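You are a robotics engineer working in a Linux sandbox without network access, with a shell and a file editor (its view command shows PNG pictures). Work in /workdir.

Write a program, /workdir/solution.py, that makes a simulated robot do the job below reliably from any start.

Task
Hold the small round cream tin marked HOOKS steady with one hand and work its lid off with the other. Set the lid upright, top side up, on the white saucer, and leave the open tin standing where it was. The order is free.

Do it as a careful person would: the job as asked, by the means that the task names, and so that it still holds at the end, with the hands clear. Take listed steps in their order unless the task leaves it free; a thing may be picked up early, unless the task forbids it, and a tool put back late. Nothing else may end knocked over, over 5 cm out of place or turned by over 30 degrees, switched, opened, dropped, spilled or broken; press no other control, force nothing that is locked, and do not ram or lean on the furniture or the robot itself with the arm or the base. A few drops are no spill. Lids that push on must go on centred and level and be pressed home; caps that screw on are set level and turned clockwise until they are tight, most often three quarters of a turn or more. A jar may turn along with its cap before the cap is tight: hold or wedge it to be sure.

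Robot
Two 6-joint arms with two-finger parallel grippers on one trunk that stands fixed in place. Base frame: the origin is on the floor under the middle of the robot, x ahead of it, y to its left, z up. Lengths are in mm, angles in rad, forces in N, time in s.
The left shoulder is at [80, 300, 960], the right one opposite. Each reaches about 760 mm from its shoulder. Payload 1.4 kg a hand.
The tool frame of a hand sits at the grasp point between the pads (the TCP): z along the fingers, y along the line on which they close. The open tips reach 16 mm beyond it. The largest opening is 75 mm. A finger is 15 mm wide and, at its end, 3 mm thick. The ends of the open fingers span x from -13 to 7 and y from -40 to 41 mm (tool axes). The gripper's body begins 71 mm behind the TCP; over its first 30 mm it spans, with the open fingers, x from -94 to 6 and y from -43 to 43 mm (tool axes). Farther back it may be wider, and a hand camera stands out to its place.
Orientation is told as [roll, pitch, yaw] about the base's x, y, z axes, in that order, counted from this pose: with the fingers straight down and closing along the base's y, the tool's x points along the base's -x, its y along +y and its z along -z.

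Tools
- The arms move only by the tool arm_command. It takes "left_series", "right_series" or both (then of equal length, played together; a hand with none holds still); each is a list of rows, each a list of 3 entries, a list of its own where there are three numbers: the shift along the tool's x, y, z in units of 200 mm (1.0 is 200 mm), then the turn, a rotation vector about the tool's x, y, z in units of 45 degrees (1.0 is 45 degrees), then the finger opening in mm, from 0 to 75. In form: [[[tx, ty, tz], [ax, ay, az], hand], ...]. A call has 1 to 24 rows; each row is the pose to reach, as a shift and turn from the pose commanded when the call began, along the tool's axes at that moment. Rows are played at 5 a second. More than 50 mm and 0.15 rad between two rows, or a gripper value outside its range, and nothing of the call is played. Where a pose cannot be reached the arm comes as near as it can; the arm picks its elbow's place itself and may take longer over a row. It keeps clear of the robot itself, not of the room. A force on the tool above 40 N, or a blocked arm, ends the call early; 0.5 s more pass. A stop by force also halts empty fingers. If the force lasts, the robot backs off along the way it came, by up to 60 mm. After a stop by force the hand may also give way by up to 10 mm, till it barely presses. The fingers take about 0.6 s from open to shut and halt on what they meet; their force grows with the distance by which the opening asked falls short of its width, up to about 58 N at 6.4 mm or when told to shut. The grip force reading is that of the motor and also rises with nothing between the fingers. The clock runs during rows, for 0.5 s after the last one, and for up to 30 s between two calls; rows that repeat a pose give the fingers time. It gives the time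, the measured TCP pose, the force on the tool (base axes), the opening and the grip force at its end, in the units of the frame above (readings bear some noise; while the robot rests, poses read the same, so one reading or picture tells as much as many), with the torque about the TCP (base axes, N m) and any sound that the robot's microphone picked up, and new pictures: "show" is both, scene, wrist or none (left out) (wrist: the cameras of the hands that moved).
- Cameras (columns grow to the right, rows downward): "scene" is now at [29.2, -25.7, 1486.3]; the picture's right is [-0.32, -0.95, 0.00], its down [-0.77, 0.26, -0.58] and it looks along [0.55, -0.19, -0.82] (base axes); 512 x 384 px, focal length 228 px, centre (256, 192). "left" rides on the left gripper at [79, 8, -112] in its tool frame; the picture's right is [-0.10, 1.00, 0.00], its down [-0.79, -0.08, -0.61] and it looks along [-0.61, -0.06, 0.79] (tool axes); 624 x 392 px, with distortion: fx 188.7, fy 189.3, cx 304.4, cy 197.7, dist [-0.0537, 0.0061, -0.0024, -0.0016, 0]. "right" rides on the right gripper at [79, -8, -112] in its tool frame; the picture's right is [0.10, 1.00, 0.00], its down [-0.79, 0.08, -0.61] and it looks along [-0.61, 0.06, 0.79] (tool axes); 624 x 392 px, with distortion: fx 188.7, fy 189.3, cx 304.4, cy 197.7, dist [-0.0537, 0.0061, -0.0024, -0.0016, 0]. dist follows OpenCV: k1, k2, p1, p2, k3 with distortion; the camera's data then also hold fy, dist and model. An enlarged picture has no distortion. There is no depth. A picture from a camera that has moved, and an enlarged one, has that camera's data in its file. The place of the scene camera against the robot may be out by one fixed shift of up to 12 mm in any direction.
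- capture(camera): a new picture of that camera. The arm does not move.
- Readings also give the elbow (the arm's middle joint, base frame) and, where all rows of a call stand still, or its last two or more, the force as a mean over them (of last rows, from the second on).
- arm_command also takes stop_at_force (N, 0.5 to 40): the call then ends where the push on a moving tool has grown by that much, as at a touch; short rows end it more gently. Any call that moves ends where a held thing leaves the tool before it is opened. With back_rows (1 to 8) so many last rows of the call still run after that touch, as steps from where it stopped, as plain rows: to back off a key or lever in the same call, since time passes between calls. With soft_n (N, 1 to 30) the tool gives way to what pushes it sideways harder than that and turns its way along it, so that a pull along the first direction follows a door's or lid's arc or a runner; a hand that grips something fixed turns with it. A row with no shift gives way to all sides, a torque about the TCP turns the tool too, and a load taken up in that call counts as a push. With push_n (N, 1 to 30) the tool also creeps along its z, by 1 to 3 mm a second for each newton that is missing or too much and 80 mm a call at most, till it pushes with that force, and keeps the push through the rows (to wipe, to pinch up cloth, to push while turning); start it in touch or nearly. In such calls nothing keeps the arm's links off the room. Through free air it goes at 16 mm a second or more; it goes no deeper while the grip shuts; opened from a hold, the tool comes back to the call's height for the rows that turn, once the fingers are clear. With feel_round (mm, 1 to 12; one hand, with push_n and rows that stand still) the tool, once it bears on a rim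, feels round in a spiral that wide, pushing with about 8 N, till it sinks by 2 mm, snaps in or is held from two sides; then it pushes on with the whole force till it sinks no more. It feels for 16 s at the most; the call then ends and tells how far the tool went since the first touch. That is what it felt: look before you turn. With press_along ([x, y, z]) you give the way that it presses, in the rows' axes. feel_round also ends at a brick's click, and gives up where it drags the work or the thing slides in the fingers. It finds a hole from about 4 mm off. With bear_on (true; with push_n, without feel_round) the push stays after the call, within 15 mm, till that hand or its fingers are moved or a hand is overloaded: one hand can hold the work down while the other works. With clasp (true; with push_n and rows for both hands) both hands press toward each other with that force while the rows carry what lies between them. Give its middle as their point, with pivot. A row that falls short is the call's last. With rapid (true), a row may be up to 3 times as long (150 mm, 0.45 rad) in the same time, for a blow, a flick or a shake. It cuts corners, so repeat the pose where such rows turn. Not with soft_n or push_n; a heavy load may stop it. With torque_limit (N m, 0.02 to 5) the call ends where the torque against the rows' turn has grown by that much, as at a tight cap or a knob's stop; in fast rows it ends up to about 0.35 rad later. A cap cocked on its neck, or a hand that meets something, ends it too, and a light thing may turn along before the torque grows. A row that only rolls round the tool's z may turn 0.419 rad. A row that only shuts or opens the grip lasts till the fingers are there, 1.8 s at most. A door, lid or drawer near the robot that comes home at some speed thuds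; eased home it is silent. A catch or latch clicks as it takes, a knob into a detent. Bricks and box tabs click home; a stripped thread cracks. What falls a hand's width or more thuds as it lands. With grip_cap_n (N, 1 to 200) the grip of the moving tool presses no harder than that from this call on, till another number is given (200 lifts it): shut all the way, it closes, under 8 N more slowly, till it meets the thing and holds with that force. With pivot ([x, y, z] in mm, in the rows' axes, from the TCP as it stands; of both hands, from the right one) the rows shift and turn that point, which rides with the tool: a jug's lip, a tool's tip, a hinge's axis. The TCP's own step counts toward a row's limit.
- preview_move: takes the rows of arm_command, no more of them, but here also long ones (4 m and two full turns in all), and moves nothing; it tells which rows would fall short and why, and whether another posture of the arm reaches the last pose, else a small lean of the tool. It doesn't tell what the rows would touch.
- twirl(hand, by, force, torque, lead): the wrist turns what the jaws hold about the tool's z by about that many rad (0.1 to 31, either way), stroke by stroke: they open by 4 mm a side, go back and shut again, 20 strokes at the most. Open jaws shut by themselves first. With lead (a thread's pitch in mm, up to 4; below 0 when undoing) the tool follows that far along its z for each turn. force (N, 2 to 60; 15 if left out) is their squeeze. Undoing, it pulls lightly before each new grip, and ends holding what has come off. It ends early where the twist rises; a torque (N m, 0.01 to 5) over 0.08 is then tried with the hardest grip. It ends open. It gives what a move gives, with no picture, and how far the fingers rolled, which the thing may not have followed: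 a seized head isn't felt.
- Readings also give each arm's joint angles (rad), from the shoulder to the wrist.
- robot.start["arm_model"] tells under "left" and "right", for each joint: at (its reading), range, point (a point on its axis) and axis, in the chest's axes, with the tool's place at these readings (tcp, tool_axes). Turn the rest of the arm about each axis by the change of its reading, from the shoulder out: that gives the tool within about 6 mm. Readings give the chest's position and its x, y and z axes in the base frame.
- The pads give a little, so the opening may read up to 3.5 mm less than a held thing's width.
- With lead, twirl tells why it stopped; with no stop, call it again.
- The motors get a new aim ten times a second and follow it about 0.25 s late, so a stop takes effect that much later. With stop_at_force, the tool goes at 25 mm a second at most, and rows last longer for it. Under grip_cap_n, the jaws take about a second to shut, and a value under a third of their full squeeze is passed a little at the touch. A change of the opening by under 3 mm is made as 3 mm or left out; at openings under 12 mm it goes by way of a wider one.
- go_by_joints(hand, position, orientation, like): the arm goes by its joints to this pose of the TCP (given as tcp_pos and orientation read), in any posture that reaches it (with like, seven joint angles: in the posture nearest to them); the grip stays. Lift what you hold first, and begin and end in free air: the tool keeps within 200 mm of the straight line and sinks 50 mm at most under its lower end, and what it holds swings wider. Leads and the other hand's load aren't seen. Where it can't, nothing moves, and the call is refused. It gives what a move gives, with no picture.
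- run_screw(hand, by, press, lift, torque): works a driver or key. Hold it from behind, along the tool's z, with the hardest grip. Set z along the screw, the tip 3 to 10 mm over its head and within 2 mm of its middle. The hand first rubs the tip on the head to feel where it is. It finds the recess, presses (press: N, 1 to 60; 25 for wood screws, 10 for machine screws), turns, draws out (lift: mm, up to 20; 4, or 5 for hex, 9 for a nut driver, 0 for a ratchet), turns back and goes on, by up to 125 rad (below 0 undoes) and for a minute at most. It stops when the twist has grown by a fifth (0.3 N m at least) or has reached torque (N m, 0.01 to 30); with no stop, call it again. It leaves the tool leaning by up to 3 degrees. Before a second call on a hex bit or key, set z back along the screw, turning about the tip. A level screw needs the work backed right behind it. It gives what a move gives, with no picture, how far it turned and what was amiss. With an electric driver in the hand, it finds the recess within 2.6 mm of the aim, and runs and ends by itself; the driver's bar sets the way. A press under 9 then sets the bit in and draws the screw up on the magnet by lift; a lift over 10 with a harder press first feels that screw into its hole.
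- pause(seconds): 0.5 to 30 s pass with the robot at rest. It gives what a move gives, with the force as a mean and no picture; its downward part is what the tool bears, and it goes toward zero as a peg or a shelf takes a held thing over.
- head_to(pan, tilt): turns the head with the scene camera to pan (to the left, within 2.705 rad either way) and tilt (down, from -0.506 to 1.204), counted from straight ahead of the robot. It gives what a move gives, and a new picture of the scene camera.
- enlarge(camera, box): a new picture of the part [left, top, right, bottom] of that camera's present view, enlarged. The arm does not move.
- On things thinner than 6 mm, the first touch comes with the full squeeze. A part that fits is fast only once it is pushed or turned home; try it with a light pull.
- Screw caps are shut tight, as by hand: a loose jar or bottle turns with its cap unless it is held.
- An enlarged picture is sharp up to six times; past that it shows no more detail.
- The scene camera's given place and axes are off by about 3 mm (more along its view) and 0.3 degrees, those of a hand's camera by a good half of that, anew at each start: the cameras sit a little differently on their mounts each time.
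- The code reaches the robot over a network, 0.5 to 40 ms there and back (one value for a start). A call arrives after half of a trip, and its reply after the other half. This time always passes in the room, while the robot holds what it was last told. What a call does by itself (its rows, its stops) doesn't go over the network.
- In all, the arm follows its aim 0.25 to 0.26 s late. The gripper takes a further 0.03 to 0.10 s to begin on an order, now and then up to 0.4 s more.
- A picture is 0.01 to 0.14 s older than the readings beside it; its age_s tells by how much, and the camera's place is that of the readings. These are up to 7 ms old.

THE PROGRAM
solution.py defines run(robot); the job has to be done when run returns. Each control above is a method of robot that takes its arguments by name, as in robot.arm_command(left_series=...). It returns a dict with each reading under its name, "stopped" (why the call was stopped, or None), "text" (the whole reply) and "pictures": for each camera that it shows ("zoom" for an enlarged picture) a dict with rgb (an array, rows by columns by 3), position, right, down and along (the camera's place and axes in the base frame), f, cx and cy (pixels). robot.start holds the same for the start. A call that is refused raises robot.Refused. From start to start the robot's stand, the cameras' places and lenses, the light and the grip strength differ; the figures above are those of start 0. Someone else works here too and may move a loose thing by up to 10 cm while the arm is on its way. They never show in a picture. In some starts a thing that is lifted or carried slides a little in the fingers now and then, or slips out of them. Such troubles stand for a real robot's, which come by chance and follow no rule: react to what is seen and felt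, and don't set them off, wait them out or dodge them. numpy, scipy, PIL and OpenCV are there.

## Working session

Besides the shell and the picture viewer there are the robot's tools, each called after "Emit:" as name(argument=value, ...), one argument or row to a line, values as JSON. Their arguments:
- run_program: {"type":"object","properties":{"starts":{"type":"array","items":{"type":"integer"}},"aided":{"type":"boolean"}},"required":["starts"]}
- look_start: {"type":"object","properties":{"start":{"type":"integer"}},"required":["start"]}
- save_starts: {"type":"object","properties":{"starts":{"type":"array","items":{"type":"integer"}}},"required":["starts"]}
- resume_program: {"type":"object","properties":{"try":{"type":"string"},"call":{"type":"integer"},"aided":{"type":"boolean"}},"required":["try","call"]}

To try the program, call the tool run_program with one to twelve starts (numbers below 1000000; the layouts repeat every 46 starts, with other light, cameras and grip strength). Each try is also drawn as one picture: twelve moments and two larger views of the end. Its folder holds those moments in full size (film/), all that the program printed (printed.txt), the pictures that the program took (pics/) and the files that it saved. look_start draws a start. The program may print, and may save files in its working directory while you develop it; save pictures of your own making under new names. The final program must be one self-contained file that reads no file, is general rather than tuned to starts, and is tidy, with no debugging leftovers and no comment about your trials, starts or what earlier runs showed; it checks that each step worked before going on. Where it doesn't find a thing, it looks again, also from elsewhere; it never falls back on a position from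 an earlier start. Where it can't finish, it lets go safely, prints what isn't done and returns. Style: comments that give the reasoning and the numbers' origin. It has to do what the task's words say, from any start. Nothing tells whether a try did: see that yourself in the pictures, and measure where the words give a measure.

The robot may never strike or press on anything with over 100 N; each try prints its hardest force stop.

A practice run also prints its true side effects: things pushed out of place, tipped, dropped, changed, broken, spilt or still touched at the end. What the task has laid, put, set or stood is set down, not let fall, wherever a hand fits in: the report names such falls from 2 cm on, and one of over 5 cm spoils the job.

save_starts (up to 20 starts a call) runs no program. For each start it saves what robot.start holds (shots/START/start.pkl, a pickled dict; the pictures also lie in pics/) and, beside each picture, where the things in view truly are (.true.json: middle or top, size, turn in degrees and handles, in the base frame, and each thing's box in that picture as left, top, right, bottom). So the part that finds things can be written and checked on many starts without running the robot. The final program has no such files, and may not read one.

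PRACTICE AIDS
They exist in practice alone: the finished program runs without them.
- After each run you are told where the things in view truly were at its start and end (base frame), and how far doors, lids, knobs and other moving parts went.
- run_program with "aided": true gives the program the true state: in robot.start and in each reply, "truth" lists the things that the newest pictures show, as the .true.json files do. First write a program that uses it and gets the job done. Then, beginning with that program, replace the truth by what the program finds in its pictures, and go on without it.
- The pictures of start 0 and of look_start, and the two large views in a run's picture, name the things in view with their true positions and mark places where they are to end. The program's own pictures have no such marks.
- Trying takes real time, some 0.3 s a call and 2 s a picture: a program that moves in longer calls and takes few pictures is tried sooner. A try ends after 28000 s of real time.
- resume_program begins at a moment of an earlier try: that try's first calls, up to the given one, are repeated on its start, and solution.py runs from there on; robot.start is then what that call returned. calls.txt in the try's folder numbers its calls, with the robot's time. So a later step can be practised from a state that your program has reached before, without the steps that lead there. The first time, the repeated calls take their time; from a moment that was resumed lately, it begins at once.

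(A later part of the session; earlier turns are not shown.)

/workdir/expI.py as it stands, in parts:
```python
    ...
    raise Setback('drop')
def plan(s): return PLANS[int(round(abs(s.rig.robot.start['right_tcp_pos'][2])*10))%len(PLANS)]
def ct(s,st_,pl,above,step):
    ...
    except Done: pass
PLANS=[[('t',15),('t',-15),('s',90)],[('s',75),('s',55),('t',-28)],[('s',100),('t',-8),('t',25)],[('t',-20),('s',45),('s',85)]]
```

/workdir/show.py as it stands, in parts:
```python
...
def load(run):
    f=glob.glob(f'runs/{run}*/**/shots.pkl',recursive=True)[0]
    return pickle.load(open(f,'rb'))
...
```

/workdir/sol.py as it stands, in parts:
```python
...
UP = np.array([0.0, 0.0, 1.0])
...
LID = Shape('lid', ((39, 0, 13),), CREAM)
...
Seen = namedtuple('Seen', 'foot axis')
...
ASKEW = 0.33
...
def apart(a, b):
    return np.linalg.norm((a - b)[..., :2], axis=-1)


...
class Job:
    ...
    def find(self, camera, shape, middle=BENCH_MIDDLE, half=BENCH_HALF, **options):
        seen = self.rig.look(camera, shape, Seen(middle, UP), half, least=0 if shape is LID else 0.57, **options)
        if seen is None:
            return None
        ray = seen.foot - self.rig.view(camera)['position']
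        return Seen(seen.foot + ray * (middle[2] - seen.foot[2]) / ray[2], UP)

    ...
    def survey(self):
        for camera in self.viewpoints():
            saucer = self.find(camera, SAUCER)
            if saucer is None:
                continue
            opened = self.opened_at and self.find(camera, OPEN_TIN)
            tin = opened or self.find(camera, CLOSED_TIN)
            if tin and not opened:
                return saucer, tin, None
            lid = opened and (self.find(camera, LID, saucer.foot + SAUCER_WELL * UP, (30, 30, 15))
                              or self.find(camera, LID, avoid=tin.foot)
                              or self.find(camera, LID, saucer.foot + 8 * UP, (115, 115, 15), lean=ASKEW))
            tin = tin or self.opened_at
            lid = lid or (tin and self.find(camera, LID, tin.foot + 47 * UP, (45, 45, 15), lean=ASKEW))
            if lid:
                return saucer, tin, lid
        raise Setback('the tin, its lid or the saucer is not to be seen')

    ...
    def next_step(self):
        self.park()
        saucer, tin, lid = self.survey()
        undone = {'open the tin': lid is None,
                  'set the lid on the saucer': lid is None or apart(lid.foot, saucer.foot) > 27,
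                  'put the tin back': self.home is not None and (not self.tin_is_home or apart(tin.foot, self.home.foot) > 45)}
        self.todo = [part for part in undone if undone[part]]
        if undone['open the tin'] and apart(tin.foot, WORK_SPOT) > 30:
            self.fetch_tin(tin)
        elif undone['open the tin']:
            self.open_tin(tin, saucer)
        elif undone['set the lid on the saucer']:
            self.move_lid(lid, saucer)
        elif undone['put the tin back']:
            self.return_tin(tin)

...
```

```bash
cd /workdir && cat > lk.py <<'E'
import sys,re
L=open(f'runs/{sys.argv[1]}/log.txt').read().split('\n')
idx=[i for i,l in enumerate(L) if l.startswith('MOVE_LID')]
k=int(sys.argv[2]); n=int(sys.argv[3]); c=0
for l in L[idx[k]-1:]:
    if l.startswith('  look'):
        m=re.match(r'\s+look \d+ (\w+) (#\d+)? ?(\w+) (\[[^]]*\]) ?(ax\[[^]]*\] q=\S+)? (sc=\S+) (.*)\| (.*)',l)
        t=re.findall(r'in lid(\S*\[[^]]*\]\S+)',l)
        print(re.sub(' +',' ',' '.join(x for x in (m.groups()[:7] if m else [l[:100]]) if x)+' | '+(t[0] if t else '')).replace('right ','').replace(' w=75.0',''))
    elif 'SQ' in l or '!!' in l or l.startswith('TAKE'): print(l[:70])
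    else: continue
    c+=1
    if c>=n: break
E
python3 lk.py 050_start7 0 9; python3 lk.py 050_start9 1 12;  python3 lk.py 050_start10 0 12; python3 lk.py 050_start4 0 10
```

```text
scene #26 LID [ 608.1 -246.6 880.9] ax[-0. 0.] q=0.50 sc=0.57 | [ 608. -237. 879.]y-139t20
TAKE 134 128.4 [5]
#27 LID [ 613.2 -236.3 880.3] ax[-8.5 17.6] q=0.82 sc=0.71 s=70.0 side=20.5 h=64.1 th=44.9 roll=18.7 w=75.2 | [ 608. -237. 879.]y-139t20
#28 LID [ 612.6 -236.2 879.2] ax[-8.6 17.4] q=0.64 sc=0.69 s=61.6 side=-0.1 h=34.8 th=40.7 roll=0.0 w=75.2 | [ 608. -237. 879.]y-139t20
#29 LID [ 611.7 -240.1 879.3] ax[-8.1 17.4] q=0.80 sc=0.72 s=32.2 side=-2.9 h=14.4 th=40.0 roll=0.3 w=75.2 | [ 608. -237. 879.]y-139t20
#30 LID [ 611. -240.6 878.6] ax[-7.9 17.5] q=0.71 sc=0.68 s=16.4 side=-0.8 h=11.5 th=39.7 roll=0.5 w=75.2 | [ 608. -237. 879.]y-139t20
#31 LID [ 615.9 -241.5 879. ] ax[-7.2 17.5] q=0.66 sc=0.62 s=13.3 side=-0.5 h=10.2 th=38.8 roll=0.4 w=75.2 | [ 612. -238. 880.]y-140t20
#32 LID [ 617.8 -240.9 879.2] ax[-6.7 17.8] q=0.65 sc=0.63 s=11.8 side=0.1 h=9.3 th=39.3 roll=0.5 w=75.2 | [ 615. -238. 880.]y-140t20
  SQ right LID 73.6 73.6
scene #38 LID [ 606.5 -180.9 877.5] ax[ 0.1 -0.1] q=0.70 sc=0.57 | [ 606. -178. 879.]y-133t7
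TAKE 181 165.0 [12]
#39 LID [ 608.2 -175.1 874.6] ax[-12.8 -7.9] q=0.72 sc=0.53 s=55.5 side=7.7 h=98.3 th=54.8 roll=-5.1 | [ 606. -178. 879.]y-133t7
#40 LID [ 604.5 -178.1 882.9] ax[-0.8 -1.6] q=0.70 sc=0.58 s=63.5 side=-2.9 h=12.6 th=34.1 roll=3.7 | [ 606. -178. 879.]y-133t7
#41 LID [ 608. -174.8 880.5] ax[-0.7 -1.8] q=0.61 sc=0.58 s=36.1 side=2.6 h=17.1 th=39.7 roll=0.1 | [ 606. -178. 879.]y-133t7
#42 LID [ 602.4 -174.6 881.6] ax[-0.7 -1.8] q=0.53 sc=0.57 s=12.5 side=1.9 h=6.4 th=39.8 roll=-0.0 | [ 606. -178. 879.]y-133t7
#43 LID [ 582.4 -183.7 885.3] ax[-0.6 -1.9] q=0.36 sc=0.55 s=-10.1 side=-4.9 h=3.3 th=39.6 roll=-0.2 | [ 606. -178. 879.]y-133t7
#44 LID [ 567.2 -190.8 888.6] ax[-0.6 -1.9] q=0.34 sc=0.56 s=-5.9 side=-4.1 h=4.1 th=39.7 roll=0.1 | [ 606. -178. 879.]y-133t7
#45 LID [ 562.8 -192.3 890.3] ax[-0.5 -2. ] q=0.44 sc=0.54 s=6.5 side=-0.2 h=5.0 th=40.2 roll=0.2 | [ 606. -178. 879.]y-133t7
#46 LID [ 568.6 -195.6 886.5] ax[-0.5 -2.2] q=0.59 sc=0.61 s=17.0 side=-4.5 h=11.7 th=39.9 roll=-0.2 | [ 606. -178. 879.]y-133t7
  SQ right LID 65.9 65.9
#47 LID [ 559.9 -200. 888. ] ax[-0.4 -2.3] q=0.68 sc=0.64 s=23.7 side=-2.9 h=11.1 th=40.4 roll=-0.3 | [ 606. -178. 879.]y-133t7
scene #29 LID [ 601.9 -204.2 871.3] ax[-0. 0.1] q=0.36 sc=0.71 | [ 600. -205. 875.]y-143t13
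TAKE 141 128.9 [9]
#30 LID [ 603. -201.4 870.7] ax[-4.8 9.9] q=0.74 sc=0.63 s=71.2 side=9.8 h=77.5 th=42.9 roll=11.0 | [ 600. -205. 875.]y-143t13
#31 LID [ 602. -202.4 870.3] ax[-5. 9.9] q=0.69 sc=0.75 s=60.9 side=-0.6 h=35.7 th=40.1 roll=-0.0 | [ 600. -205. 875.]y-143t13
#32 LID [ 602.5 -206.5 870.9] ax[-4.5 10. ] q=0.71 sc=0.69 s=31.6 side=-4.2 h=11.4 th=39.6 roll=0.3 | [ 600. -205. 875.]y-143t13
#33 LID [ 602.1 -207.1 870.5] ax[-4.3 10. ] q=0.72 sc=0.70 s=17.2 side=0.0 h=9.9 th=39.7 roll=0.1 | [ 600. -205. 875.]y-143t13
#34 LID [ 604.3 -207. 869.9] ax[-4.1 10.1] q=0.74 sc=0.67 s=11.3 side=-0.3 h=9.9 th=39.8 roll=0.1 | [ 602. -205. 875.]y-144t13
   !! 159 146.7 stopped in row 3 (right hand): the held thing left the
  SQ right LID 67.8 67.8
#35 LID [ 612.7 -202.1 872.5] ax[-3.9 10.1] q=0.69 sc=0.69 s=41.8 side=3.7 h=9.2 th=40.3 roll=0.0 w=74.8 | [ 613. -204. 875.]y-148t13
#36 LID [ 616.8 -201.4 871. ] ax[-3.3 10.4] q=0.65 sc=0.61 s=36.7 side=-0.4 h=10.9 th=39.7 roll=0.0 w=74.8 | [ 613. -204. 875.]y-148t13
#37 LID [ 618. -202.9 870. ] ax[-2.8 10.5] q=0.76 sc=0.66 s=18.3 side=-1.4 h=10.2 th=39.4 roll=0.1 w=74.8 | [ 614. -202. 875.]y-147t13
scene #30 LID [540.1 42. 909.1] ax[ 1. 19.5] q=0.80 sc=0.79 | [539. 44. 911.]y-77t20
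TAKE 149 136.5 [76]
#31 LID [540.1 45.6 904.8] ax[-0.4 9.5] q=0.42 sc=0.48 s=97.7 side=3.2 h=77.8 th=31.0 roll=2.6 w=74.9 | [539. 44. 911.]y-77t20
#32 LID [538.4 45.9 904.2] ax[-1.8 10.4] q=0.39 sc=0.63 s=62.2 side=2.1 h=35.8 th=39.4 roll=1.8 w=74.9 | [539. 44. 911.]y-77t20
#33 LID [538.6 46.7 909.3] ax[-1.8 10.4] q=0.54 sc=0.44 s=31.0 side=0.5 h=8.2 th=39.5 roll=-0.0 w=74.9 | [539. 44. 911.]y-77t20
#34 LID [544.4 51.9 899.1] ax[-1.7 10.3] q=0.47 sc=0.45 s=25.5 side=-3.0 h=17.1 th=40.0 roll=-0.1 w=74.9 | [539. 44. 911.]y-77t20
#35 LID [545.4 50. 903. ] ax[-1.7 10.2] q=0.61 sc=0.42 s=7.3 side=1.2 h=4.3 th=39.6 roll=-0.6 w=74.9 | [544. 68. 894.]y-72t53
#36 LID [544.6 46.8 901.7] ax[-1.8 10.1] q=0.51 sc=0.45 s=8.8 side=0.5 h=8.5 th=40.3 roll=0.1 w=74.9 | [543. 67. 894.]y-74t53
#37 LID [544.9 46.4 902.2] ax[-1.8 9.9] q=0.47 sc=0.45 s=9.0 side=0.9 h=6.0 th=40.2 roll=-0.1 w=74.9 | [543. 67. 894.]y-75t53
#38 LID [543.4 44.5 903.9] ax[-1.8 10. ] q=0.41 sc=0.48 s=9.4 side=0.4 h=4.2 th=39.7 roll=0.1 w=74.9 | [543. 66. 894.]y-76t53
```

```bash
cd /workdir && python3 - <<'E'
s=open('sol.py').read()
def rep(a,b):
    global s
    assert s.count(a)==1,(s.count(a),a)
    s=s.replace(a,b)
rep("return Seen(seen.foot + ray * (middle[2] - seen.foot[2]) / ray[2], UP)","return Seen(seen.foot + ray * (middle[2] - seen.foot[2]) / ray[2], seen.axis)")
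rep("""SAUCER_WELL * UP, (30, 30, 15))
                              or self.find(camera, LID, avoid=tin.foot)
                              or self.find(camera, LID, saucer.foot + 8 * UP, (115, 115, 15), lean=ASKEW))""","""SAUCER_WELL * UP, (38, 38, 15))
                              or self.find(camera, LID, avoid=tin.foot))""")
rep("apart(lid.foot, saucer.foot) > 27","apart(lid.foot, saucer.foot) > 35")
rep("tin.foot + 47 * UP, (45, 45, 15)","tin.foot + 46 * UP, (45, 45, 15)")
open('sol.py','w').write(s)
e=open('expI.py').read()
e=e[:e.index('PLANS=[[')]+"PLANS=[[('t',d)] for d in (8,16,24,-8,-22,-32,-44,-56)]\n"
open('expI.py','w').write(e)
import pickle
print([(k,int(round(pickle.load(open(f'/workdir/shots/{k}/start.pkl','rb'))['right_tcp_pos'][2]*10))%8) for k in range(0,30)])
E
cat sol.py dbg.py expI.py > solution.py
```

```text
[(0, 1), (1, 6), (2, 3), (3, 3), (4, 4), (5, 1), (6, 4), (7, 5), (8, 0), (9, 3), (10, 2), (11, 1), (12, 3), (13, 5), (14, 2), (15, 4), (16, 6), (17, 1), (18, 4), (19, 7), (20, 7), (21, 6), (22, 4), (23, 2), (24, 1), (25, 5), (26, 5), (27, 2), (28, 3), (29, 5)]
```

```bash
cd /workdir && cat sol.py
```

```text
from collections import namedtuple

import cv2
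import numpy as np
from scipy.optimize import least_squares, minimize
from scipy.spatial.transform import Rotation

UP = np.array([0.0, 0.0, 1.0])
BENCH_Z = 860.0
BENCH_MIDDLE = np.array([640.0, -100.0, BENCH_Z])
BENCH_HALF = (160, 340, 20)
WORK_SPOT = np.array([535.0, 20.0, BENCH_Z])

CREAM = ((0.15, -0.7), (1.0, -0.14))
WHITE = ((0.15, -0.7), (1.0, -0.27))
DARK = ((-1.5, -0.7), (0.2, -0.14))
Shape = namedtuple('Shape', 'name walls tone')
CLOSED_TIN = Shape('tin', ((35.5, 0, 42), (39, 42, 55)), CREAM)
TIN_TOP = Shape('tin', ((39, 55, 55),), CREAM)
OPEN_TIN = Shape('open tin', ((35.5, 0, 51),), DARK)
LID = Shape('lid', ((39, 0, 13),), CREAM)
SAUCER = Shape('saucer', ((70, 11.5, 15),), WHITE)
LID_SEAT = 42
SAUCER_WELL = 10

OPEN = 75.0
Seen = namedtuple('Seen', 'foot axis')
Grip = namedtuple('Grip', 'shape short height pitch flipped facing period shut forces least best')
PINCH_TIN = Grip(CLOSED_TIN, 10.7, 47, 29, False, 0, 360 / 14, 66, (6, 25), 69, None)
PULL_LID = PINCH_TIN._replace(short=10.9, height=45.5, pitch=40, shut=60, forces=(6, 25, 200), best=72.25)
PINCH_LID = PINCH_TIN._replace(shape=LID, short=11.5, height=8, pitch=40, forces=(4, 12, 25))
CARRY_BODY = Grip(OPEN_TIN, -5, 43, 29, False, 22.5, 45, 55, (25,), 63, None)
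HOLD_BODY = Grip(CLOSED_TIN, 2.5, 14, 50, True, 22.5, 45, 55, (25, 200), 63, None)
Stance = namedtuple('Stance', 'hand grip azimuth')
HOLDER = Stance('left', HOLD_BODY, -91)
PULLER = Stance('right', PULL_LID, 69)
WORK_LABEL = 18
HANDS = ('left', 'right')
CLOSE = (12, 12, 12)
ASKEW = 0.33

FINGER_OUTLINE = np.array([[6, 43.6, 0], [6, 40.7, 16], [6, 37.8, 16], [-5, 37.8, 16], [-19.3, 37.8, 0]])
FRICTION = np.array([3, 8, 7, 6, 3.5, 2]) * 1e-3


class Setback(Exception):
    """A step did not work; the job goes on from a fresh look."""


# ---------------------------------------------------------------- geometry

def unit(v):
    return v / np.linalg.norm(v, axis=-1, keepdims=True)


def turn(vector):
    return Rotation.from_rotvec(vector).as_matrix()


def turn_vector(matrix):
    return Rotation.from_matrix(matrix).as_rotvec()


def heading(azimuth):
    return np.array([np.cos(np.radians(azimuth)), np.sin(np.radians(azimuth)), 0.0])


def tool_axes(azimuth, pitch, flipped=False):
    z = heading(azimuth) * np.cos(np.radians(pitch)) - UP * np.sin(np.radians(pitch))
    y = heading(azimuth + (-90 if flipped else 90))
    return np.column_stack([np.cross(y, z), y, z])


def grip_pose(stance, thing, back=0, up=0):
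    grip = stance.grip
    lean = turn(np.cross(UP, thing.axis))
    steeper = max(-np.degrees(thing.axis @ heading(stance.azimuth)) - 7, 0)
    axes = lean @ tool_axes(stance.azimuth, grip.pitch + steeper, grip.flipped)
    corner = [6, 0, 16] if grip.flipped else [-5, 0, 16]
    offset = (grip.height + up) * UP - (grip.short + back) * heading(stance.azimuth)
    return thing.foot + lean @ offset - axes @ corner, axes


def apart(a, b):
    return np.linalg.norm((a - b)[..., :2], axis=-1)


# ------------------------------------------------------------------ vision

def project(picture, points):
    d = points - picture['position']
    across = np.stack([d @ picture['right'], d @ picture['down']], -1)
    return picture['f'] * across / (d @ picture['along'])[..., None] + [picture['cx'], picture['cy']]


def pixel_size(picture, point):
    return (point - picture['position']) @ picture['along'] / picture['f']


def sample(image, uv):
    grid = (uv - 0.5).astype(np.float32).reshape(-1, uv.shape[-2], 2)
    values = cv2.remap(image, grid[..., 0], grid[..., 1], cv2.INTER_LINEAR, borderMode=cv2.BORDER_REPLICATE)
    return values.reshape(uv.shape[:-1] + image.shape[2:])


def normals(picture, points, tangents):
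    uv = project(picture, points)
    return uv, unit(project(picture, points + 0.1 * tangents) - uv)[..., ::-1] * [-1, 1]


def outline(picture, shape, foot, axis, n=24):
    walls = shape.walls
    foot = foot[..., None, :]
    to_eye = picture['position'] - foot
    eye_height = to_eye @ axis
    toward = to_eye - eye_height[..., None] * axis
    distance = np.linalg.norm(toward, axis=-1)
    toward = toward / distance[..., None]
    aside = np.cross(axis, toward)
    points, tangents = [], []

    def add(radius, z, angle, upright=False):
        c, s = np.cos(angle)[..., None], np.sin(angle)[..., None]
        points.append(foot + radius * (c * toward + s * aside) + np.asarray(z)[..., None] * axis)
        tangents.append(np.broadcast_to(axis, points[-1].shape) if upright else c * aside - s * toward)

    for (radius, low, high), above in zip(walls, walls[1:] + (None,)):
        if high == low:
            continue
        limit = np.arccos(np.minimum(radius / distance, 0.99))
        add(radius, low, limit * np.linspace(-0.9, 0.9, n))
        if above:
            high = high - np.maximum(eye_height - high, 0) / distance * np.sqrt(above[0] ** 2 - radius ** 2)
        count = max(3, n * (walls[0][2] - low) // 70)
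        for side in (-1, 1):
            add(radius, low + (high - low) * np.arange(1, count + 1) / (count + 1), side * limit + np.zeros(count), True)
    add(walls[-1][0], walls[-1][2], (np.arange(2 * n) + 0.5) * np.pi / n)
    return normals(picture, np.concatenate(points, -2), np.concatenate(tangents, -2))


def colours(picture, blur):
    log = np.log(cv2.GaussianBlur(picture['rgb'].astype(np.float32), (0, 0), blur) + 12)
    return np.dstack([log.mean(2), 4 * (log[..., 0] - log[..., 1]), 2 * (log[..., 1] - log[..., 2])])


def edge_maps(picture, blur):
    image = colours(picture, blur)
    gx, gy = (cv2.Sobel(image, -1, dx, 1 - dx) * blur / 8 for dx in (1, 0))
    strength = np.stack([np.linalg.norm(gx * np.cos(a) + gy * np.sin(a), axis=2) for a in np.arange(12) * np.pi / 12])
    strength = np.maximum(strength - 1.5 * np.roll(strength, 6, 0), 0)
    return np.pad(strength / (strength + 0.03), ((0, 0), (1, 1), (1, 1)))


def top_tone(picture, shape, feet, axis):
    log = np.log(cv2.GaussianBlur(picture['rgb'].astype(np.float32), (0, 0), 1.5) + 12)
    tones = np.dstack([log.mean(2), log[..., 0] - log[..., 2]])
    wood = tones[tones[..., 1] > np.median(tones[..., 1])]
    radius, _, top = shape.walls[-1]
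    ring = np.array([np.cross(axis, heading(angle)) for angle in range(0, 360, 30)])
    face = sample(tones, project(picture, feet[:, None] + top * axis + 0.75 * radius * ring))
    return np.median(face, 1) - np.median(wood, 0)


def tilted(shape, seen, tilt):
    first = unit(np.cross(seen.axis, heading(0)))
    axis = unit(seen.axis + tilt[0] * first + tilt[1] * np.cross(seen.axis, first))
    return Seen(seen.foot + shape.walls[-1][2] / 2 * (seen.axis - axis), axis)


def search(picture, shape, near, half, lean, by_colour, avoid=None):
    pixel = pixel_size(picture, near.foot)
    grain = max(1.2 * pixel, 1.0)
    maps = edge_maps(picture, grain / pixel)

    def score(feet, axis):
        uv, normal = outline(picture, shape, feet, axis, 12)
        direction = np.round(np.arctan2(normal[..., 1], normal[..., 0]) * 12 / np.pi).astype(int) % 12
        pixels = np.clip(uv + 1, 0, np.array(maps.shape[:0:-1]) - 1).astype(int)
        return maps[direction, pixels[..., 1], pixels[..., 0]].mean(1)

    ray = near.foot - picture['position']
    across = unit(np.cross(ray, picture['down']))
    frame = np.array([across, np.cross(unit(ray), across), unit(ray)])
    steps = 1.5 * grain, 1.5 * grain, 0.035 * np.linalg.norm(ray)
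    ranges = [np.arange(-(e // s), e // s + 1) * s for e, s in zip(np.abs(frame) @ half, steps)]
    offsets = np.stack(np.meshgrid(*ranges), -1).reshape(-1, 3) @ frame
    feet = near.foot + offsets[(np.abs(offsets) <= half).all(1)]
    if avoid is not None:
        feet = feet[apart(feet, avoid) > 60]
    scores = np.concatenate([score(part, near.axis) for part in np.array_split(feet, len(feet) // 4000 + 1)])
    feet = feet[np.argsort(-scores)[:3000]]
    if by_colour:
        tone = top_tone(picture, shape, feet, near.axis)
        feet = feet[((tone > shape.tone[0]) & (tone < shape.tone[1])).all(1)]
    if len(feet) == 0:
        return near, 0.0
    angles = np.linspace(-lean, lean, 5) if lean > 0.01 else [0]
    trials = [tilted(shape, Seen(feet, near.axis), (a, b)) for a in angles for b in angles]
    scores = np.array([score(*trial) for trial in trials])
    trial, foot = np.unravel_index(scores.argmax(), scores.shape)
    return Seen(trials[trial].foot[foot], trials[trial].axis), scores.max()


def refine(picture, shape, guess, lean):
    pixel = pixel_size(picture, guess.foot)
    blur = max(0.8, 0.3 / pixel)
    image = colours(picture, blur)

    def pose(x):
        return tilted(shape, Seen(guess.foot + x[:3], guess.axis), x[3:])

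    x = np.zeros(5)
    for width in (4, 3, 2, 1.3, 1):
        window = max(width / pixel, 2.0)
        shifts, step = np.linspace(-1.5 * window, 1.5 * window, 41, retstep=True)
        uv, normal = outline(picture, shape, *pose(x))
        lines = uv[:, None] + shifts[:, None] * normal[:, None]
        beside = max(0.5, 0.5 / pixel) * normal[:, None, ::-1] * [1, -1]
        profile = np.mean([sample(image, lines + k * beside) for k in range(-2, 3)], 0)
        slope = np.linalg.norm(np.gradient(profile, axis=1), axis=2) / step
        peak = (slope[:, 1:-1] >= slope[:, 2:]) & (slope[:, 1:-1] >= slope[:, :-2])
        merit = np.sqrt(slope[:, 1:-1]) * peak * np.exp(-0.85 * (shifts[1:-1] / window) ** 2)
        best = merit.argmax(1) + 1
        before, top, after = (slope[np.arange(len(uv)), best + k] for k in (-1, 0, 1))
        found = shifts[best] + step * (before - after) / 2 / np.minimum(before - 2 * top + after, -1e-9)
        edges = uv + found[:, None] * normal
        inside = ((uv > 2) & (uv < np.array(image.shape[1::-1]) - 2)).all(1)
        finger = profile[..., 0].min(1) < np.median(profile[:, 20, 0]) - 0.75
        weight = top * blur / (top * blur + 0.012) * (merit.max(1) > 0) * inside * ~finger
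        scatter = max(0.25 * width, 0.4 * pixel)

        def misses(x):
            return ((outline(picture, shape, *pose(x))[0] - edges) * normal).sum(1) * pixel

        def cost(x):
            miss = misses(x) / scatter
            return np.r_[weight * np.sign(miss) * np.sqrt(np.log1p(miss ** 2)), x[3:] / lean]

        x = least_squares(cost, x, x_scale=[1, 1, 1, 0.02, 0.02], max_nfev=15).x
    return pose(x), np.mean((np.abs(misses(x)) < max(0.5, 0.8 * pixel)) & (weight > 0.4))


def label_azimuth(picture, tin, azimuth):
    angles = azimuth + np.arange(-58, 58.1, 0.5)
    wall = np.array([[z * UP - 35.5 * heading(angle) for angle in angles] for z in range(10, 31)])
    grey = sample(picture['rgb'].mean(2), project(picture, tin.foot + wall @ turn(np.cross(UP, tin.axis)).T))
    ink = angles[grey.min(0) < 0.5 * grey.max(0)]
    if len(ink) < 20:
        return None
    return ink[-1] - 43.6 if ink[0] + ink[-1] < 2 * azimuth else ink[0] + 43.6


def finger_shift(picture, position, axes):
    red = np.log(cv2.GaussianBlur(picture['rgb'][..., 0].astype(np.float32), (0, 0), 1.5) + 12)
    sides = np.diff(FINGER_OUTLINE, axis=0)
    points = np.concatenate([FINGER_OUTLINE[:-1] + t * sides for t in np.linspace(0.1, 0.9, 8)])
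    tangents = np.tile(sides, (8, 1))
    points = position + np.r_[points, points * [1, -1, 1]] @ axes.T
    normal = normals(picture, points, np.r_[tangents, tangents * [-1, 1, -1]] @ axes.T)[1]

    def contrast(shift):
        uv = project(picture, points + (shift @ axes.T)[..., None, :])
        return (sample(red, uv + 2 * normal) - sample(red, uv - 2 * normal)).mean(-1)

    grid = np.stack(np.meshgrid(*[np.arange(-8, 8.1, 0.8)] * 3), -1).reshape(-1, 3)
    start = grid[contrast(grid).argmax()]
    simplex = start + np.r_[np.zeros((1, 3)), 0.5 * np.eye(3)]
    best = minimize(lambda s: -contrast(s), start, method='Nelder-Mead', options={'initial_simplex': simplex, 'xatol': 0.02})
    return best.x if -best.fun > 0.3 else np.zeros(3)


# ------------------------------------------------------------------- robot

class Rig:
    def __init__(self, robot):
        self.robot = robot
        self.reading = robot.start
        self.aim = {hand: self.pose(hand) for hand in HANDS}
        self.opening = {hand: OPEN for hand in HANDS}
        self.mount = {}
        for hand in HANDS:
            position, axes = self.pose(hand)
            camera = dict(robot.start['pictures'][hand])
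            camera['position'] = camera['position'] - position
            camera.update({key: axes.T @ camera[key] for key in ('position', 'right', 'down', 'along')})
            self.mount[hand] = camera
        self.camera_error = {hand: np.zeros(3) for hand in HANDS}
        self.head = self.last_picture = robot.start['pictures']['scene']

    def pose(self, hand):
        axes = Rotation.from_euler('xyz', self.reading[hand + '_orientation']).as_matrix() @ np.diag([-1.0, 1, -1])
        return np.array(self.reading[hand + '_tcp_pos']), axes

    def width(self, hand):
        return self.reading[hand + '_gripper_width']

    def gripping(self, hand):
        return self.opening[hand] < OPEN and self.reading[hand + '_grasp_force'] > 6

    def bears_down(self, hand):
        return self.pose(hand)[0][2] - self.aim[hand][0][2] > 24

    def joints(self, hand):
        return np.array(self.reading[hand + '_joint angles'])

    def kinematics(self, hand, joints):
        model = self.robot.start['arm_model'][hand]
        axes, origin = np.eye(3), np.array(self.reading['chest position'])
        hinges, points = [], []
        for hinge, point, at, angle in zip(model['axis'], model['point'], model['at'], joints):
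            if any(hinge):
                hinges.append(axes @ hinge)
                points.append(axes @ point + origin)
                axes = axes @ turn(np.array(hinge) * (angle - at))
                origin = points[-1] - axes @ point
        tcp = axes @ model['tcp'] + origin
        jacobian = np.vstack([np.cross(hinges, tcp - np.array(points)).T, np.array(hinges).T])
        return tcp, axes @ np.array(model['tool_axes']).T, jacobian

    def reaches(self, hand, position, axes):
        model = self.robot.start['arm_model'][hand]
        limits = np.array(model['range'])
        free = limits[:, 1] > limits[:, 0]
        joints = np.array(model['at'])

        def miss(angles):
            joints[free] = angles
            tcp, tool, _ = self.kinematics(hand, joints)
            return np.r_[tcp - position, 300 * turn_vector(tool @ axes.T)]

        return least_squares(miss, joints[free], bounds=limits[free].T + [[0.03], [-0.03]]).cost < 0.5

    def move(self, goals, step=30.0, hold=0, **options):
        legs = {}
        for hand, (position, axes) in goals.items():
            start, start_axes = self.aim[hand]
            legs[hand] = start, start_axes, position - start, turn_vector(axes @ start_axes.T)
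        count = max(max(np.linalg.norm(leg[2]) / step, np.linalg.norm(leg[3]) / min(0.1, step / 200)) for leg in legs.values())
< truncated lines 340-423 >
...n].astype(int).tolist()
        picture = self.robot.enlarge(camera=camera, box=box)['pictures']['zoom']
        if camera in HANDS:
            picture['position'] = picture['position'] - self.pose(camera)[1] @ self.camera_error[camera]
        return picture

    def calibrate(self, hand):
        position, axes = self.pose(hand)
        picture = self.picture(hand, position + axes @ [-5, 0, 8], np.abs(axes) @ [12, 46, 12])
        self.camera_error[hand] = finger_shift(picture, position, axes)

    def look(self, camera, shape, near, half=CLOSE, lean=0.003, avoid=None, least=0.0):
        radius, _, height = shape.walls[-1]
        extent = np.array([radius, radius, height / 2])
        picture = self.picture(camera, near.foot + UP * height / 2, 0.8 * (extent + half))
        wide = max(half) >= 30
        guess, score = search(picture, shape, near, half, lean, wide, avoid)
        if score < max(least, 0.45 if wide else 0.37):
            return None
        if pixel_size(picture, guess.foot) > 0.8:
            picture = self.picture(camera, guess.foot + UP * height / 2, extent + 5)
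        self.last_picture = picture
        return refine(picture, shape, guess, lean)[0]


# --------------------------------------------------------------------- job

class Job:
    def __init__(self, robot):
        self.rig = Rig(robot)
        self.held = {}
        self.parked = set()
        self.label = None
        self.home = self.home_hand = self.home_label = None
        self.tin_is_home = True
        self.opened_at = None
        self.todo = ['open the tin', 'set the lid on the saucer']

    # -- looking

    def park(self):
        for hand, side in (('right', -1), ('left', 1)):
            if hand not in self.parked:
                self.rig.jump(hand, np.array([480.0, 470 * side, BENCH_Z + 140]), tool_axes(22 * side, 70))
                self.parked.add(hand)

    def find(self, camera, shape, middle=BENCH_MIDDLE, half=BENCH_HALF, **options):
        seen = self.rig.look(camera, shape, Seen(middle, UP), half, least=0 if shape is LID else 0.57, **options)
        if seen is None:
            return None
        ray = seen.foot - self.rig.view(camera)['position']
        return Seen(seen.foot + ray * (middle[2] - seen.foot[2]) / ray[2], seen.axis)

    def viewpoints(self):
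        for pan in (0, -0.35, 0.35):
            self.rig.turn_head(pan)
            yield 'scene'
        self.parked.discard('right')
        self.rig.jump('right', np.array([420.0, -130, BENCH_Z + 170]), tool_axes(10, 70))
        yield 'right'

    def survey(self):
        for camera in self.viewpoints():
            saucer = self.find(camera, SAUCER)
            if saucer is None:
                continue
            opened = self.opened_at and self.find(camera, OPEN_TIN)
            tin = opened or self.find(camera, CLOSED_TIN)
            if tin and not opened:
                return saucer, tin, None
            lid = opened and (self.find(camera, LID, saucer.foot + SAUCER_WELL * UP, (38, 38, 15))
                              or self.find(camera, LID, avoid=tin.foot))
            tin = tin or self.opened_at
            lid = lid or (tin and self.find(camera, LID, tin.foot + 46 * UP, (45, 45, 15), lean=ASKEW))
            if lid:
                return saucer, tin, lid
        raise Setback('the tin, its lid or the saucer is not to be seen')

    def expect(self, hand, shape, near, *args, **kwargs):
        seen = self.rig.look(hand, shape, near, *args, **kwargs)
        if seen is None:
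            raise Setback(f'the {hand} camera does not see the {shape.name} where it should be')
        return seen

    # -- gripping

    def outward(self, hand, point):
        x, y, _ = point - self.rig.robot.start['arm_model'][hand]['point'][0]
        return np.degrees(np.arctan2(y, x))

    def reachable(self, stances, place):
        for stance in stances:
            if self.rig.reaches(stance.hand, *grip_pose(stance, place, -3, 20)):
                return stance
        raise Setback(f'no hand reaches there with the {stances[0].grip.shape.name}')

    def stance_for(self, grip, place, hands=('right', 'left')):
        return self.reachable([Stance(hand, grip, self.outward(hand, place.foot)) for hand in hands], place)

    def square_up(self, stance, thing, swing):
        grip = stance.grip
        if grip.flipped:
            return stance
        self.label = None if grip.shape is LID else label_azimuth(self.rig.last_picture, thing, stance.azimuth)
        if self.label is None:
            azimuths = [stance.azimuth + swing, stance.azimuth]
        else:
            azimuths = self.label + grip.facing + grip.period * np.arange(-5, 6)
            azimuths = sorted(azimuths, key=lambda azimuth: abs(azimuth - stance.azimuth))[:2]
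        return self.reachable([stance._replace(azimuth=azimuth) for azimuth in azimuths], thing)

    def close_in(self, stance, shape, thing):
        rig, hand = self.rig, stance.hand
        for gaps in ((12, 6), (2.5, 0, 0), (0,), (0,), (0,)):
            for gap in gaps:
                rig.nudge(hand, *grip_pose(stance, thing, gap))
            thing = self.expect(hand, shape, thing)
            miss = grip_pose(stance, thing)[0] - rig.pose(hand)[0]
            if (np.abs([heading(stance.azimuth), heading(stance.azimuth + 90), UP] @ miss) < (1.4, 1.2, 2.5)).all():
                break
        return thing

    def squeeze(self, stance):
        for force in stance.grip.forces:
            self.rig.set_jaws(stance.hand, stance.grip.shut, force)
            if self.rig.width(stance.hand) < stance.grip.least:
                break
        return self.rig.width(stance.hand)

    def take(self, stance, thing):
        rig, hand, grip = self.rig, stance.hand, stance.grip
        self.parked.discard(hand)
        first = grip._replace(pitch=np.clip(grip.pitch, 36, 44), short=82, height=max(grip.height + 62, 90))
        rig.jump(hand, *grip_pose(stance._replace(grip=first), thing))
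        thing = self.expect(hand, grip.shape, thing, (45, 45, 30), ASKEW if grip.shape is LID else 0.1)
        rig.go(hand, *grip_pose(stance, thing, 50, 28))
        thing = self.expect(hand, grip.shape, thing, lean=0.1)
        shape = TIN_TOP if grip.flipped else grip.shape
        for swing in (0, 0, 9, -9):
            trial = self.square_up(stance, thing, swing)
            rig.go(hand, *grip_pose(trial, thing, 20, 4), tolerance=3)
            thing = self.expect(hand, shape, thing)
            if self.home is None:
                self.home, self.home_hand, self.home_label = thing, hand, self.label
            thing = self.close_in(trial, shape, thing)
            width = self.squeeze(trial)
            excess = width - (grip.best or width)
            if width >= grip.least and (abs(excess) < 0.75 or swing < 0):
                thing = self.expect(hand, shape, thing)
                position, axes = rig.pose(hand)
                self.held[hand] = Seen(axes.T @ (thing.foot - position), axes.T @ thing.axis)
                return trial, thing
            if width >= grip.least:
                short = stance.grip.short + np.clip(2 * excess, -1.5, 1.5)
                stance = stance._replace(grip=grip._replace(short=short))
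            rig.set_jaws(hand, OPEN)
            rig.go(hand, *grip_pose(trial, thing, 22, 8))
            thing = self.expect(hand, shape, thing, (28, 28, 6))
        raise Setback(f'the {hand} hand gets no firm grip on the {shape.name}')

    # -- carrying

    def carry_to(self, stance, place, above, step):
        axes = grip_pose(stance, place)[1]
        pose = place.foot - axes @ self.held[stance.hand].foot, axes
        self.rig.go(stance.hand, pose[0] + above * UP, axes, step)
        if not self.rig.gripping(stance.hand):
            raise Setback(f'the load has slipped out of the {stance.hand} hand')
        return pose

    def lower(self, hand, rest):
        rig, stalled = self.rig, 0
        for _ in range(28):
            before = rig.pose(hand)[0][2]
            rig.strain({hand: -4}, {hand: rest})
            now = rig.pose(hand)[0][2]
            stalled = stalled + 1 if before - now < 1.2 else 0
            if stalled >= (3 if now < rest[0][2] + 6 else 7) or (stalled and rig.bears_down(hand)):
                return
        raise Setback('found nothing to set the load on')

    def back_off(self, hand, back, up, step):
        position, axes = self.rig.aim[hand]
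        way = -unit(axes[:, 2] * [1, 1, 0])
        flatter = turn(max(0, -axes[2, 2] - 0.68) * 1.5 * np.cross(UP, way) * (up > 30))
        self.rig.insist(hand, (position + back * way + up * UP, flatter @ axes), step)

    def unhand(self, hand):
        self.rig.insist(hand, self.rig.pose(hand), 6)
        self.rig.set_jaws(hand, OPEN)
        self.back_off(hand, 22, 9, 8)

    def rock(self, hand):
        rig = self.rig
        position, axes = rig.pose(hand)
        corner = position + axes @ [-5, 0, 16]
        for angle in (0.12, 0.2, 0.26):
            if rig.width(hand) > 72:
                tilt = turn(angle * axes[:, 1])
                rig.insist(hand, (corner + tilt @ (position - corner) - 3 * UP, tilt @ axes), 12)
                rig.insist(hand, (position - 3 * UP, axes), 12)

    def set_down(self, stance, place):
        rig, hand = self.rig, stance.hand
        for again in range(4):
            self.lower(hand, self.carry_to(stance, place, 8, 6))
            if again:
                self.rock(hand)
            self.unhand(hand)
            if stance.grip.short < 0:
                break
            rig.set_jaws(hand, 68.5)
            if not rig.gripping(hand):
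                rig.set_jaws(hand, OPEN)
                break
        else:
            raise Setback('the load sticks between the fingers')
        self.back_off(hand, 58, 56, 20)

    def carry_tin(self, stance, tin, place, label):
        self.tin_is_home = False
        outward = self.outward(stance.hand, place.foot)
        wanted = outward if None in (label, self.label) else stance.azimuth + label - self.label
        turned = self.reachable([stance._replace(azimuth=a) for a in np.linspace(wanted, outward, 5)], place)
        self.carry_to(stance, tin, 16, 6)
        self.carry_to(turned, place, 16, 12)
        self.set_down(turned, place)
        tin = self.expect(stance.hand, stance.grip.shape, place, (30, 30, 20))
        self.tin_is_home = apart(tin.foot, self.home.foot) < 10

    def lay_lid(self, hand, saucer):
        for _ in range(3):
            stance = self.stance_for(PINCH_LID, saucer, [hand])
            self.carry_to(stance, saucer, 48, 18)
            expected, saucer = saucer, self.expect(hand, SAUCER, saucer, (125, 125, 22), 0.08)
            if apart(saucer.foot, expected.foot) < 25:
                break
        self.set_down(stance, Seen(saucer.foot + SAUCER_WELL * UP - 8 * heading(stance.azimuth), saucer.axis))

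    def pull_lid(self):
        rig = self.rig
        rest = {hand: rig.pose(hand) for hand in HANDS}

        def parted():
            return (rig.pose('right')[0] - rest['right'][0] - rig.pose('left')[0] + rest['left'][0])[2]

        position, axes = rest['right']
        gaps = [0.0]
        for step in range(16):
            prying = turn(np.radians(min(step, 6)) * axes[:, 1]) @ axes
            rig.strain({'left': -7, 'right': 7}, dict(rest, right=(position, prying)))
            gaps.append(parted())
            if 'pop' in rig.reading['text'] or (gaps[-1] > 12 and np.diff(gaps).max() > 4):
                break
        rig.opening['right'] = PINCH_LID.shut
        rig.move({'left': rest['left'], 'right': (np.r_[rig.pose('right')[0][:2], position[2] + 32], axes)}, 10)
        if parted() < 10 or not all(map(rig.gripping, HANDS)):
            raise Setback('the lid has not come off')
        foot, axis = self.held['right']
        self.held['right'] = Seen(foot + LID_SEAT * axis, axis)

    # -- the steps

    def fetch_tin(self, tin):
        hand = 'left' if tin.foot[1] > 30 else 'right'
        stance, tin = self.take(self.stance_for(PINCH_TIN, tin, [hand]), tin)
        self.carry_tin(stance, tin, Seen(np.r_[WORK_SPOT[:2], tin.foot[2]], tin.axis), WORK_LABEL)

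    def open_tin(self, tin, saucer):
        self.take(HOLDER, tin)
        stance, seen = self.take(PULLER, tin)
        self.opened_at, tin = tin, seen
        self.pull_lid()
        self.carry_to(stance, Seen(tin.foot + 85 * heading(HOLDER.azimuth), tin.axis), LID_SEAT + 24, 16)
        self.lay_lid(stance.hand, Seen(np.r_[saucer.foot[:2], tin.foot[2]], tin.axis))
        self.release('left')

    def move_lid(self, lid, saucer):
        on_tin = lid.foot[2] > BENCH_Z + 30
        stance = Stance('right', PINCH_LID, 76) if on_tin else self.stance_for(PINCH_LID, lid)
        stance, lid = self.take(stance, lid)
        self.carry_to(stance, lid, 30, 8)
        self.lay_lid(stance.hand, saucer)

    def return_tin(self, tin):
        stance, tin = self.take(self.stance_for(CARRY_BODY, tin, [self.home_hand]), tin)
        self.carry_tin(stance, tin, self.home, self.home_label)

    def release(self, hand):
        self.unhand(hand)
        self.back_off(hand, 58, 56, 20)

    def let_go(self):
        rig = self.rig
        for hand in sorted(set(HANDS) - self.parked, key=lambda h: (rig.gripping(h), h == 'left')):
            if rig.gripping(hand):
                position, axes = rig.pose(hand)
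                try:
                    self.lower(hand, (position - 100 * UP, axes))
                except Setback:
                    pass
            self.release(hand)

    def next_step(self):
        self.park()
        saucer, tin, lid = self.survey()
        undone = {'open the tin': lid is None,
                  'set the lid on the saucer': lid is None or apart(lid.foot, saucer.foot) > 35,
                  'put the tin back': self.home is not None and (not self.tin_is_home or apart(tin.foot, self.home.foot) > 45)}
        self.todo = [part for part in undone if undone[part]]
        if undone['open the tin'] and apart(tin.foot, WORK_SPOT) > 30:
            self.fetch_tin(tin)
        elif undone['open the tin']:
            self.open_tin(tin, saucer)
        elif undone['set the lid on the saucer']:
            self.move_lid(lid, saucer)
        elif undone['put the tin back']:
            self.return_tin(tin)

    def run(self):
        self.park()
        for hand in HANDS:
            self.rig.calibrate(hand)
        setbacks = 0
        for _ in range(20):
            try:
                self.next_step()
                setbacks = 0
            except (Setback, self.rig.robot.Refused) as trouble:
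                print('setback:', trouble)
                self.let_go()
                setbacks += 1
            if not self.todo or setbacks == 6:
                break
        print('not done, or not seen to be done: ' + ', '.join(self.todo) if self.todo else 'done')


def run(robot):
    Job(robot).run()
```

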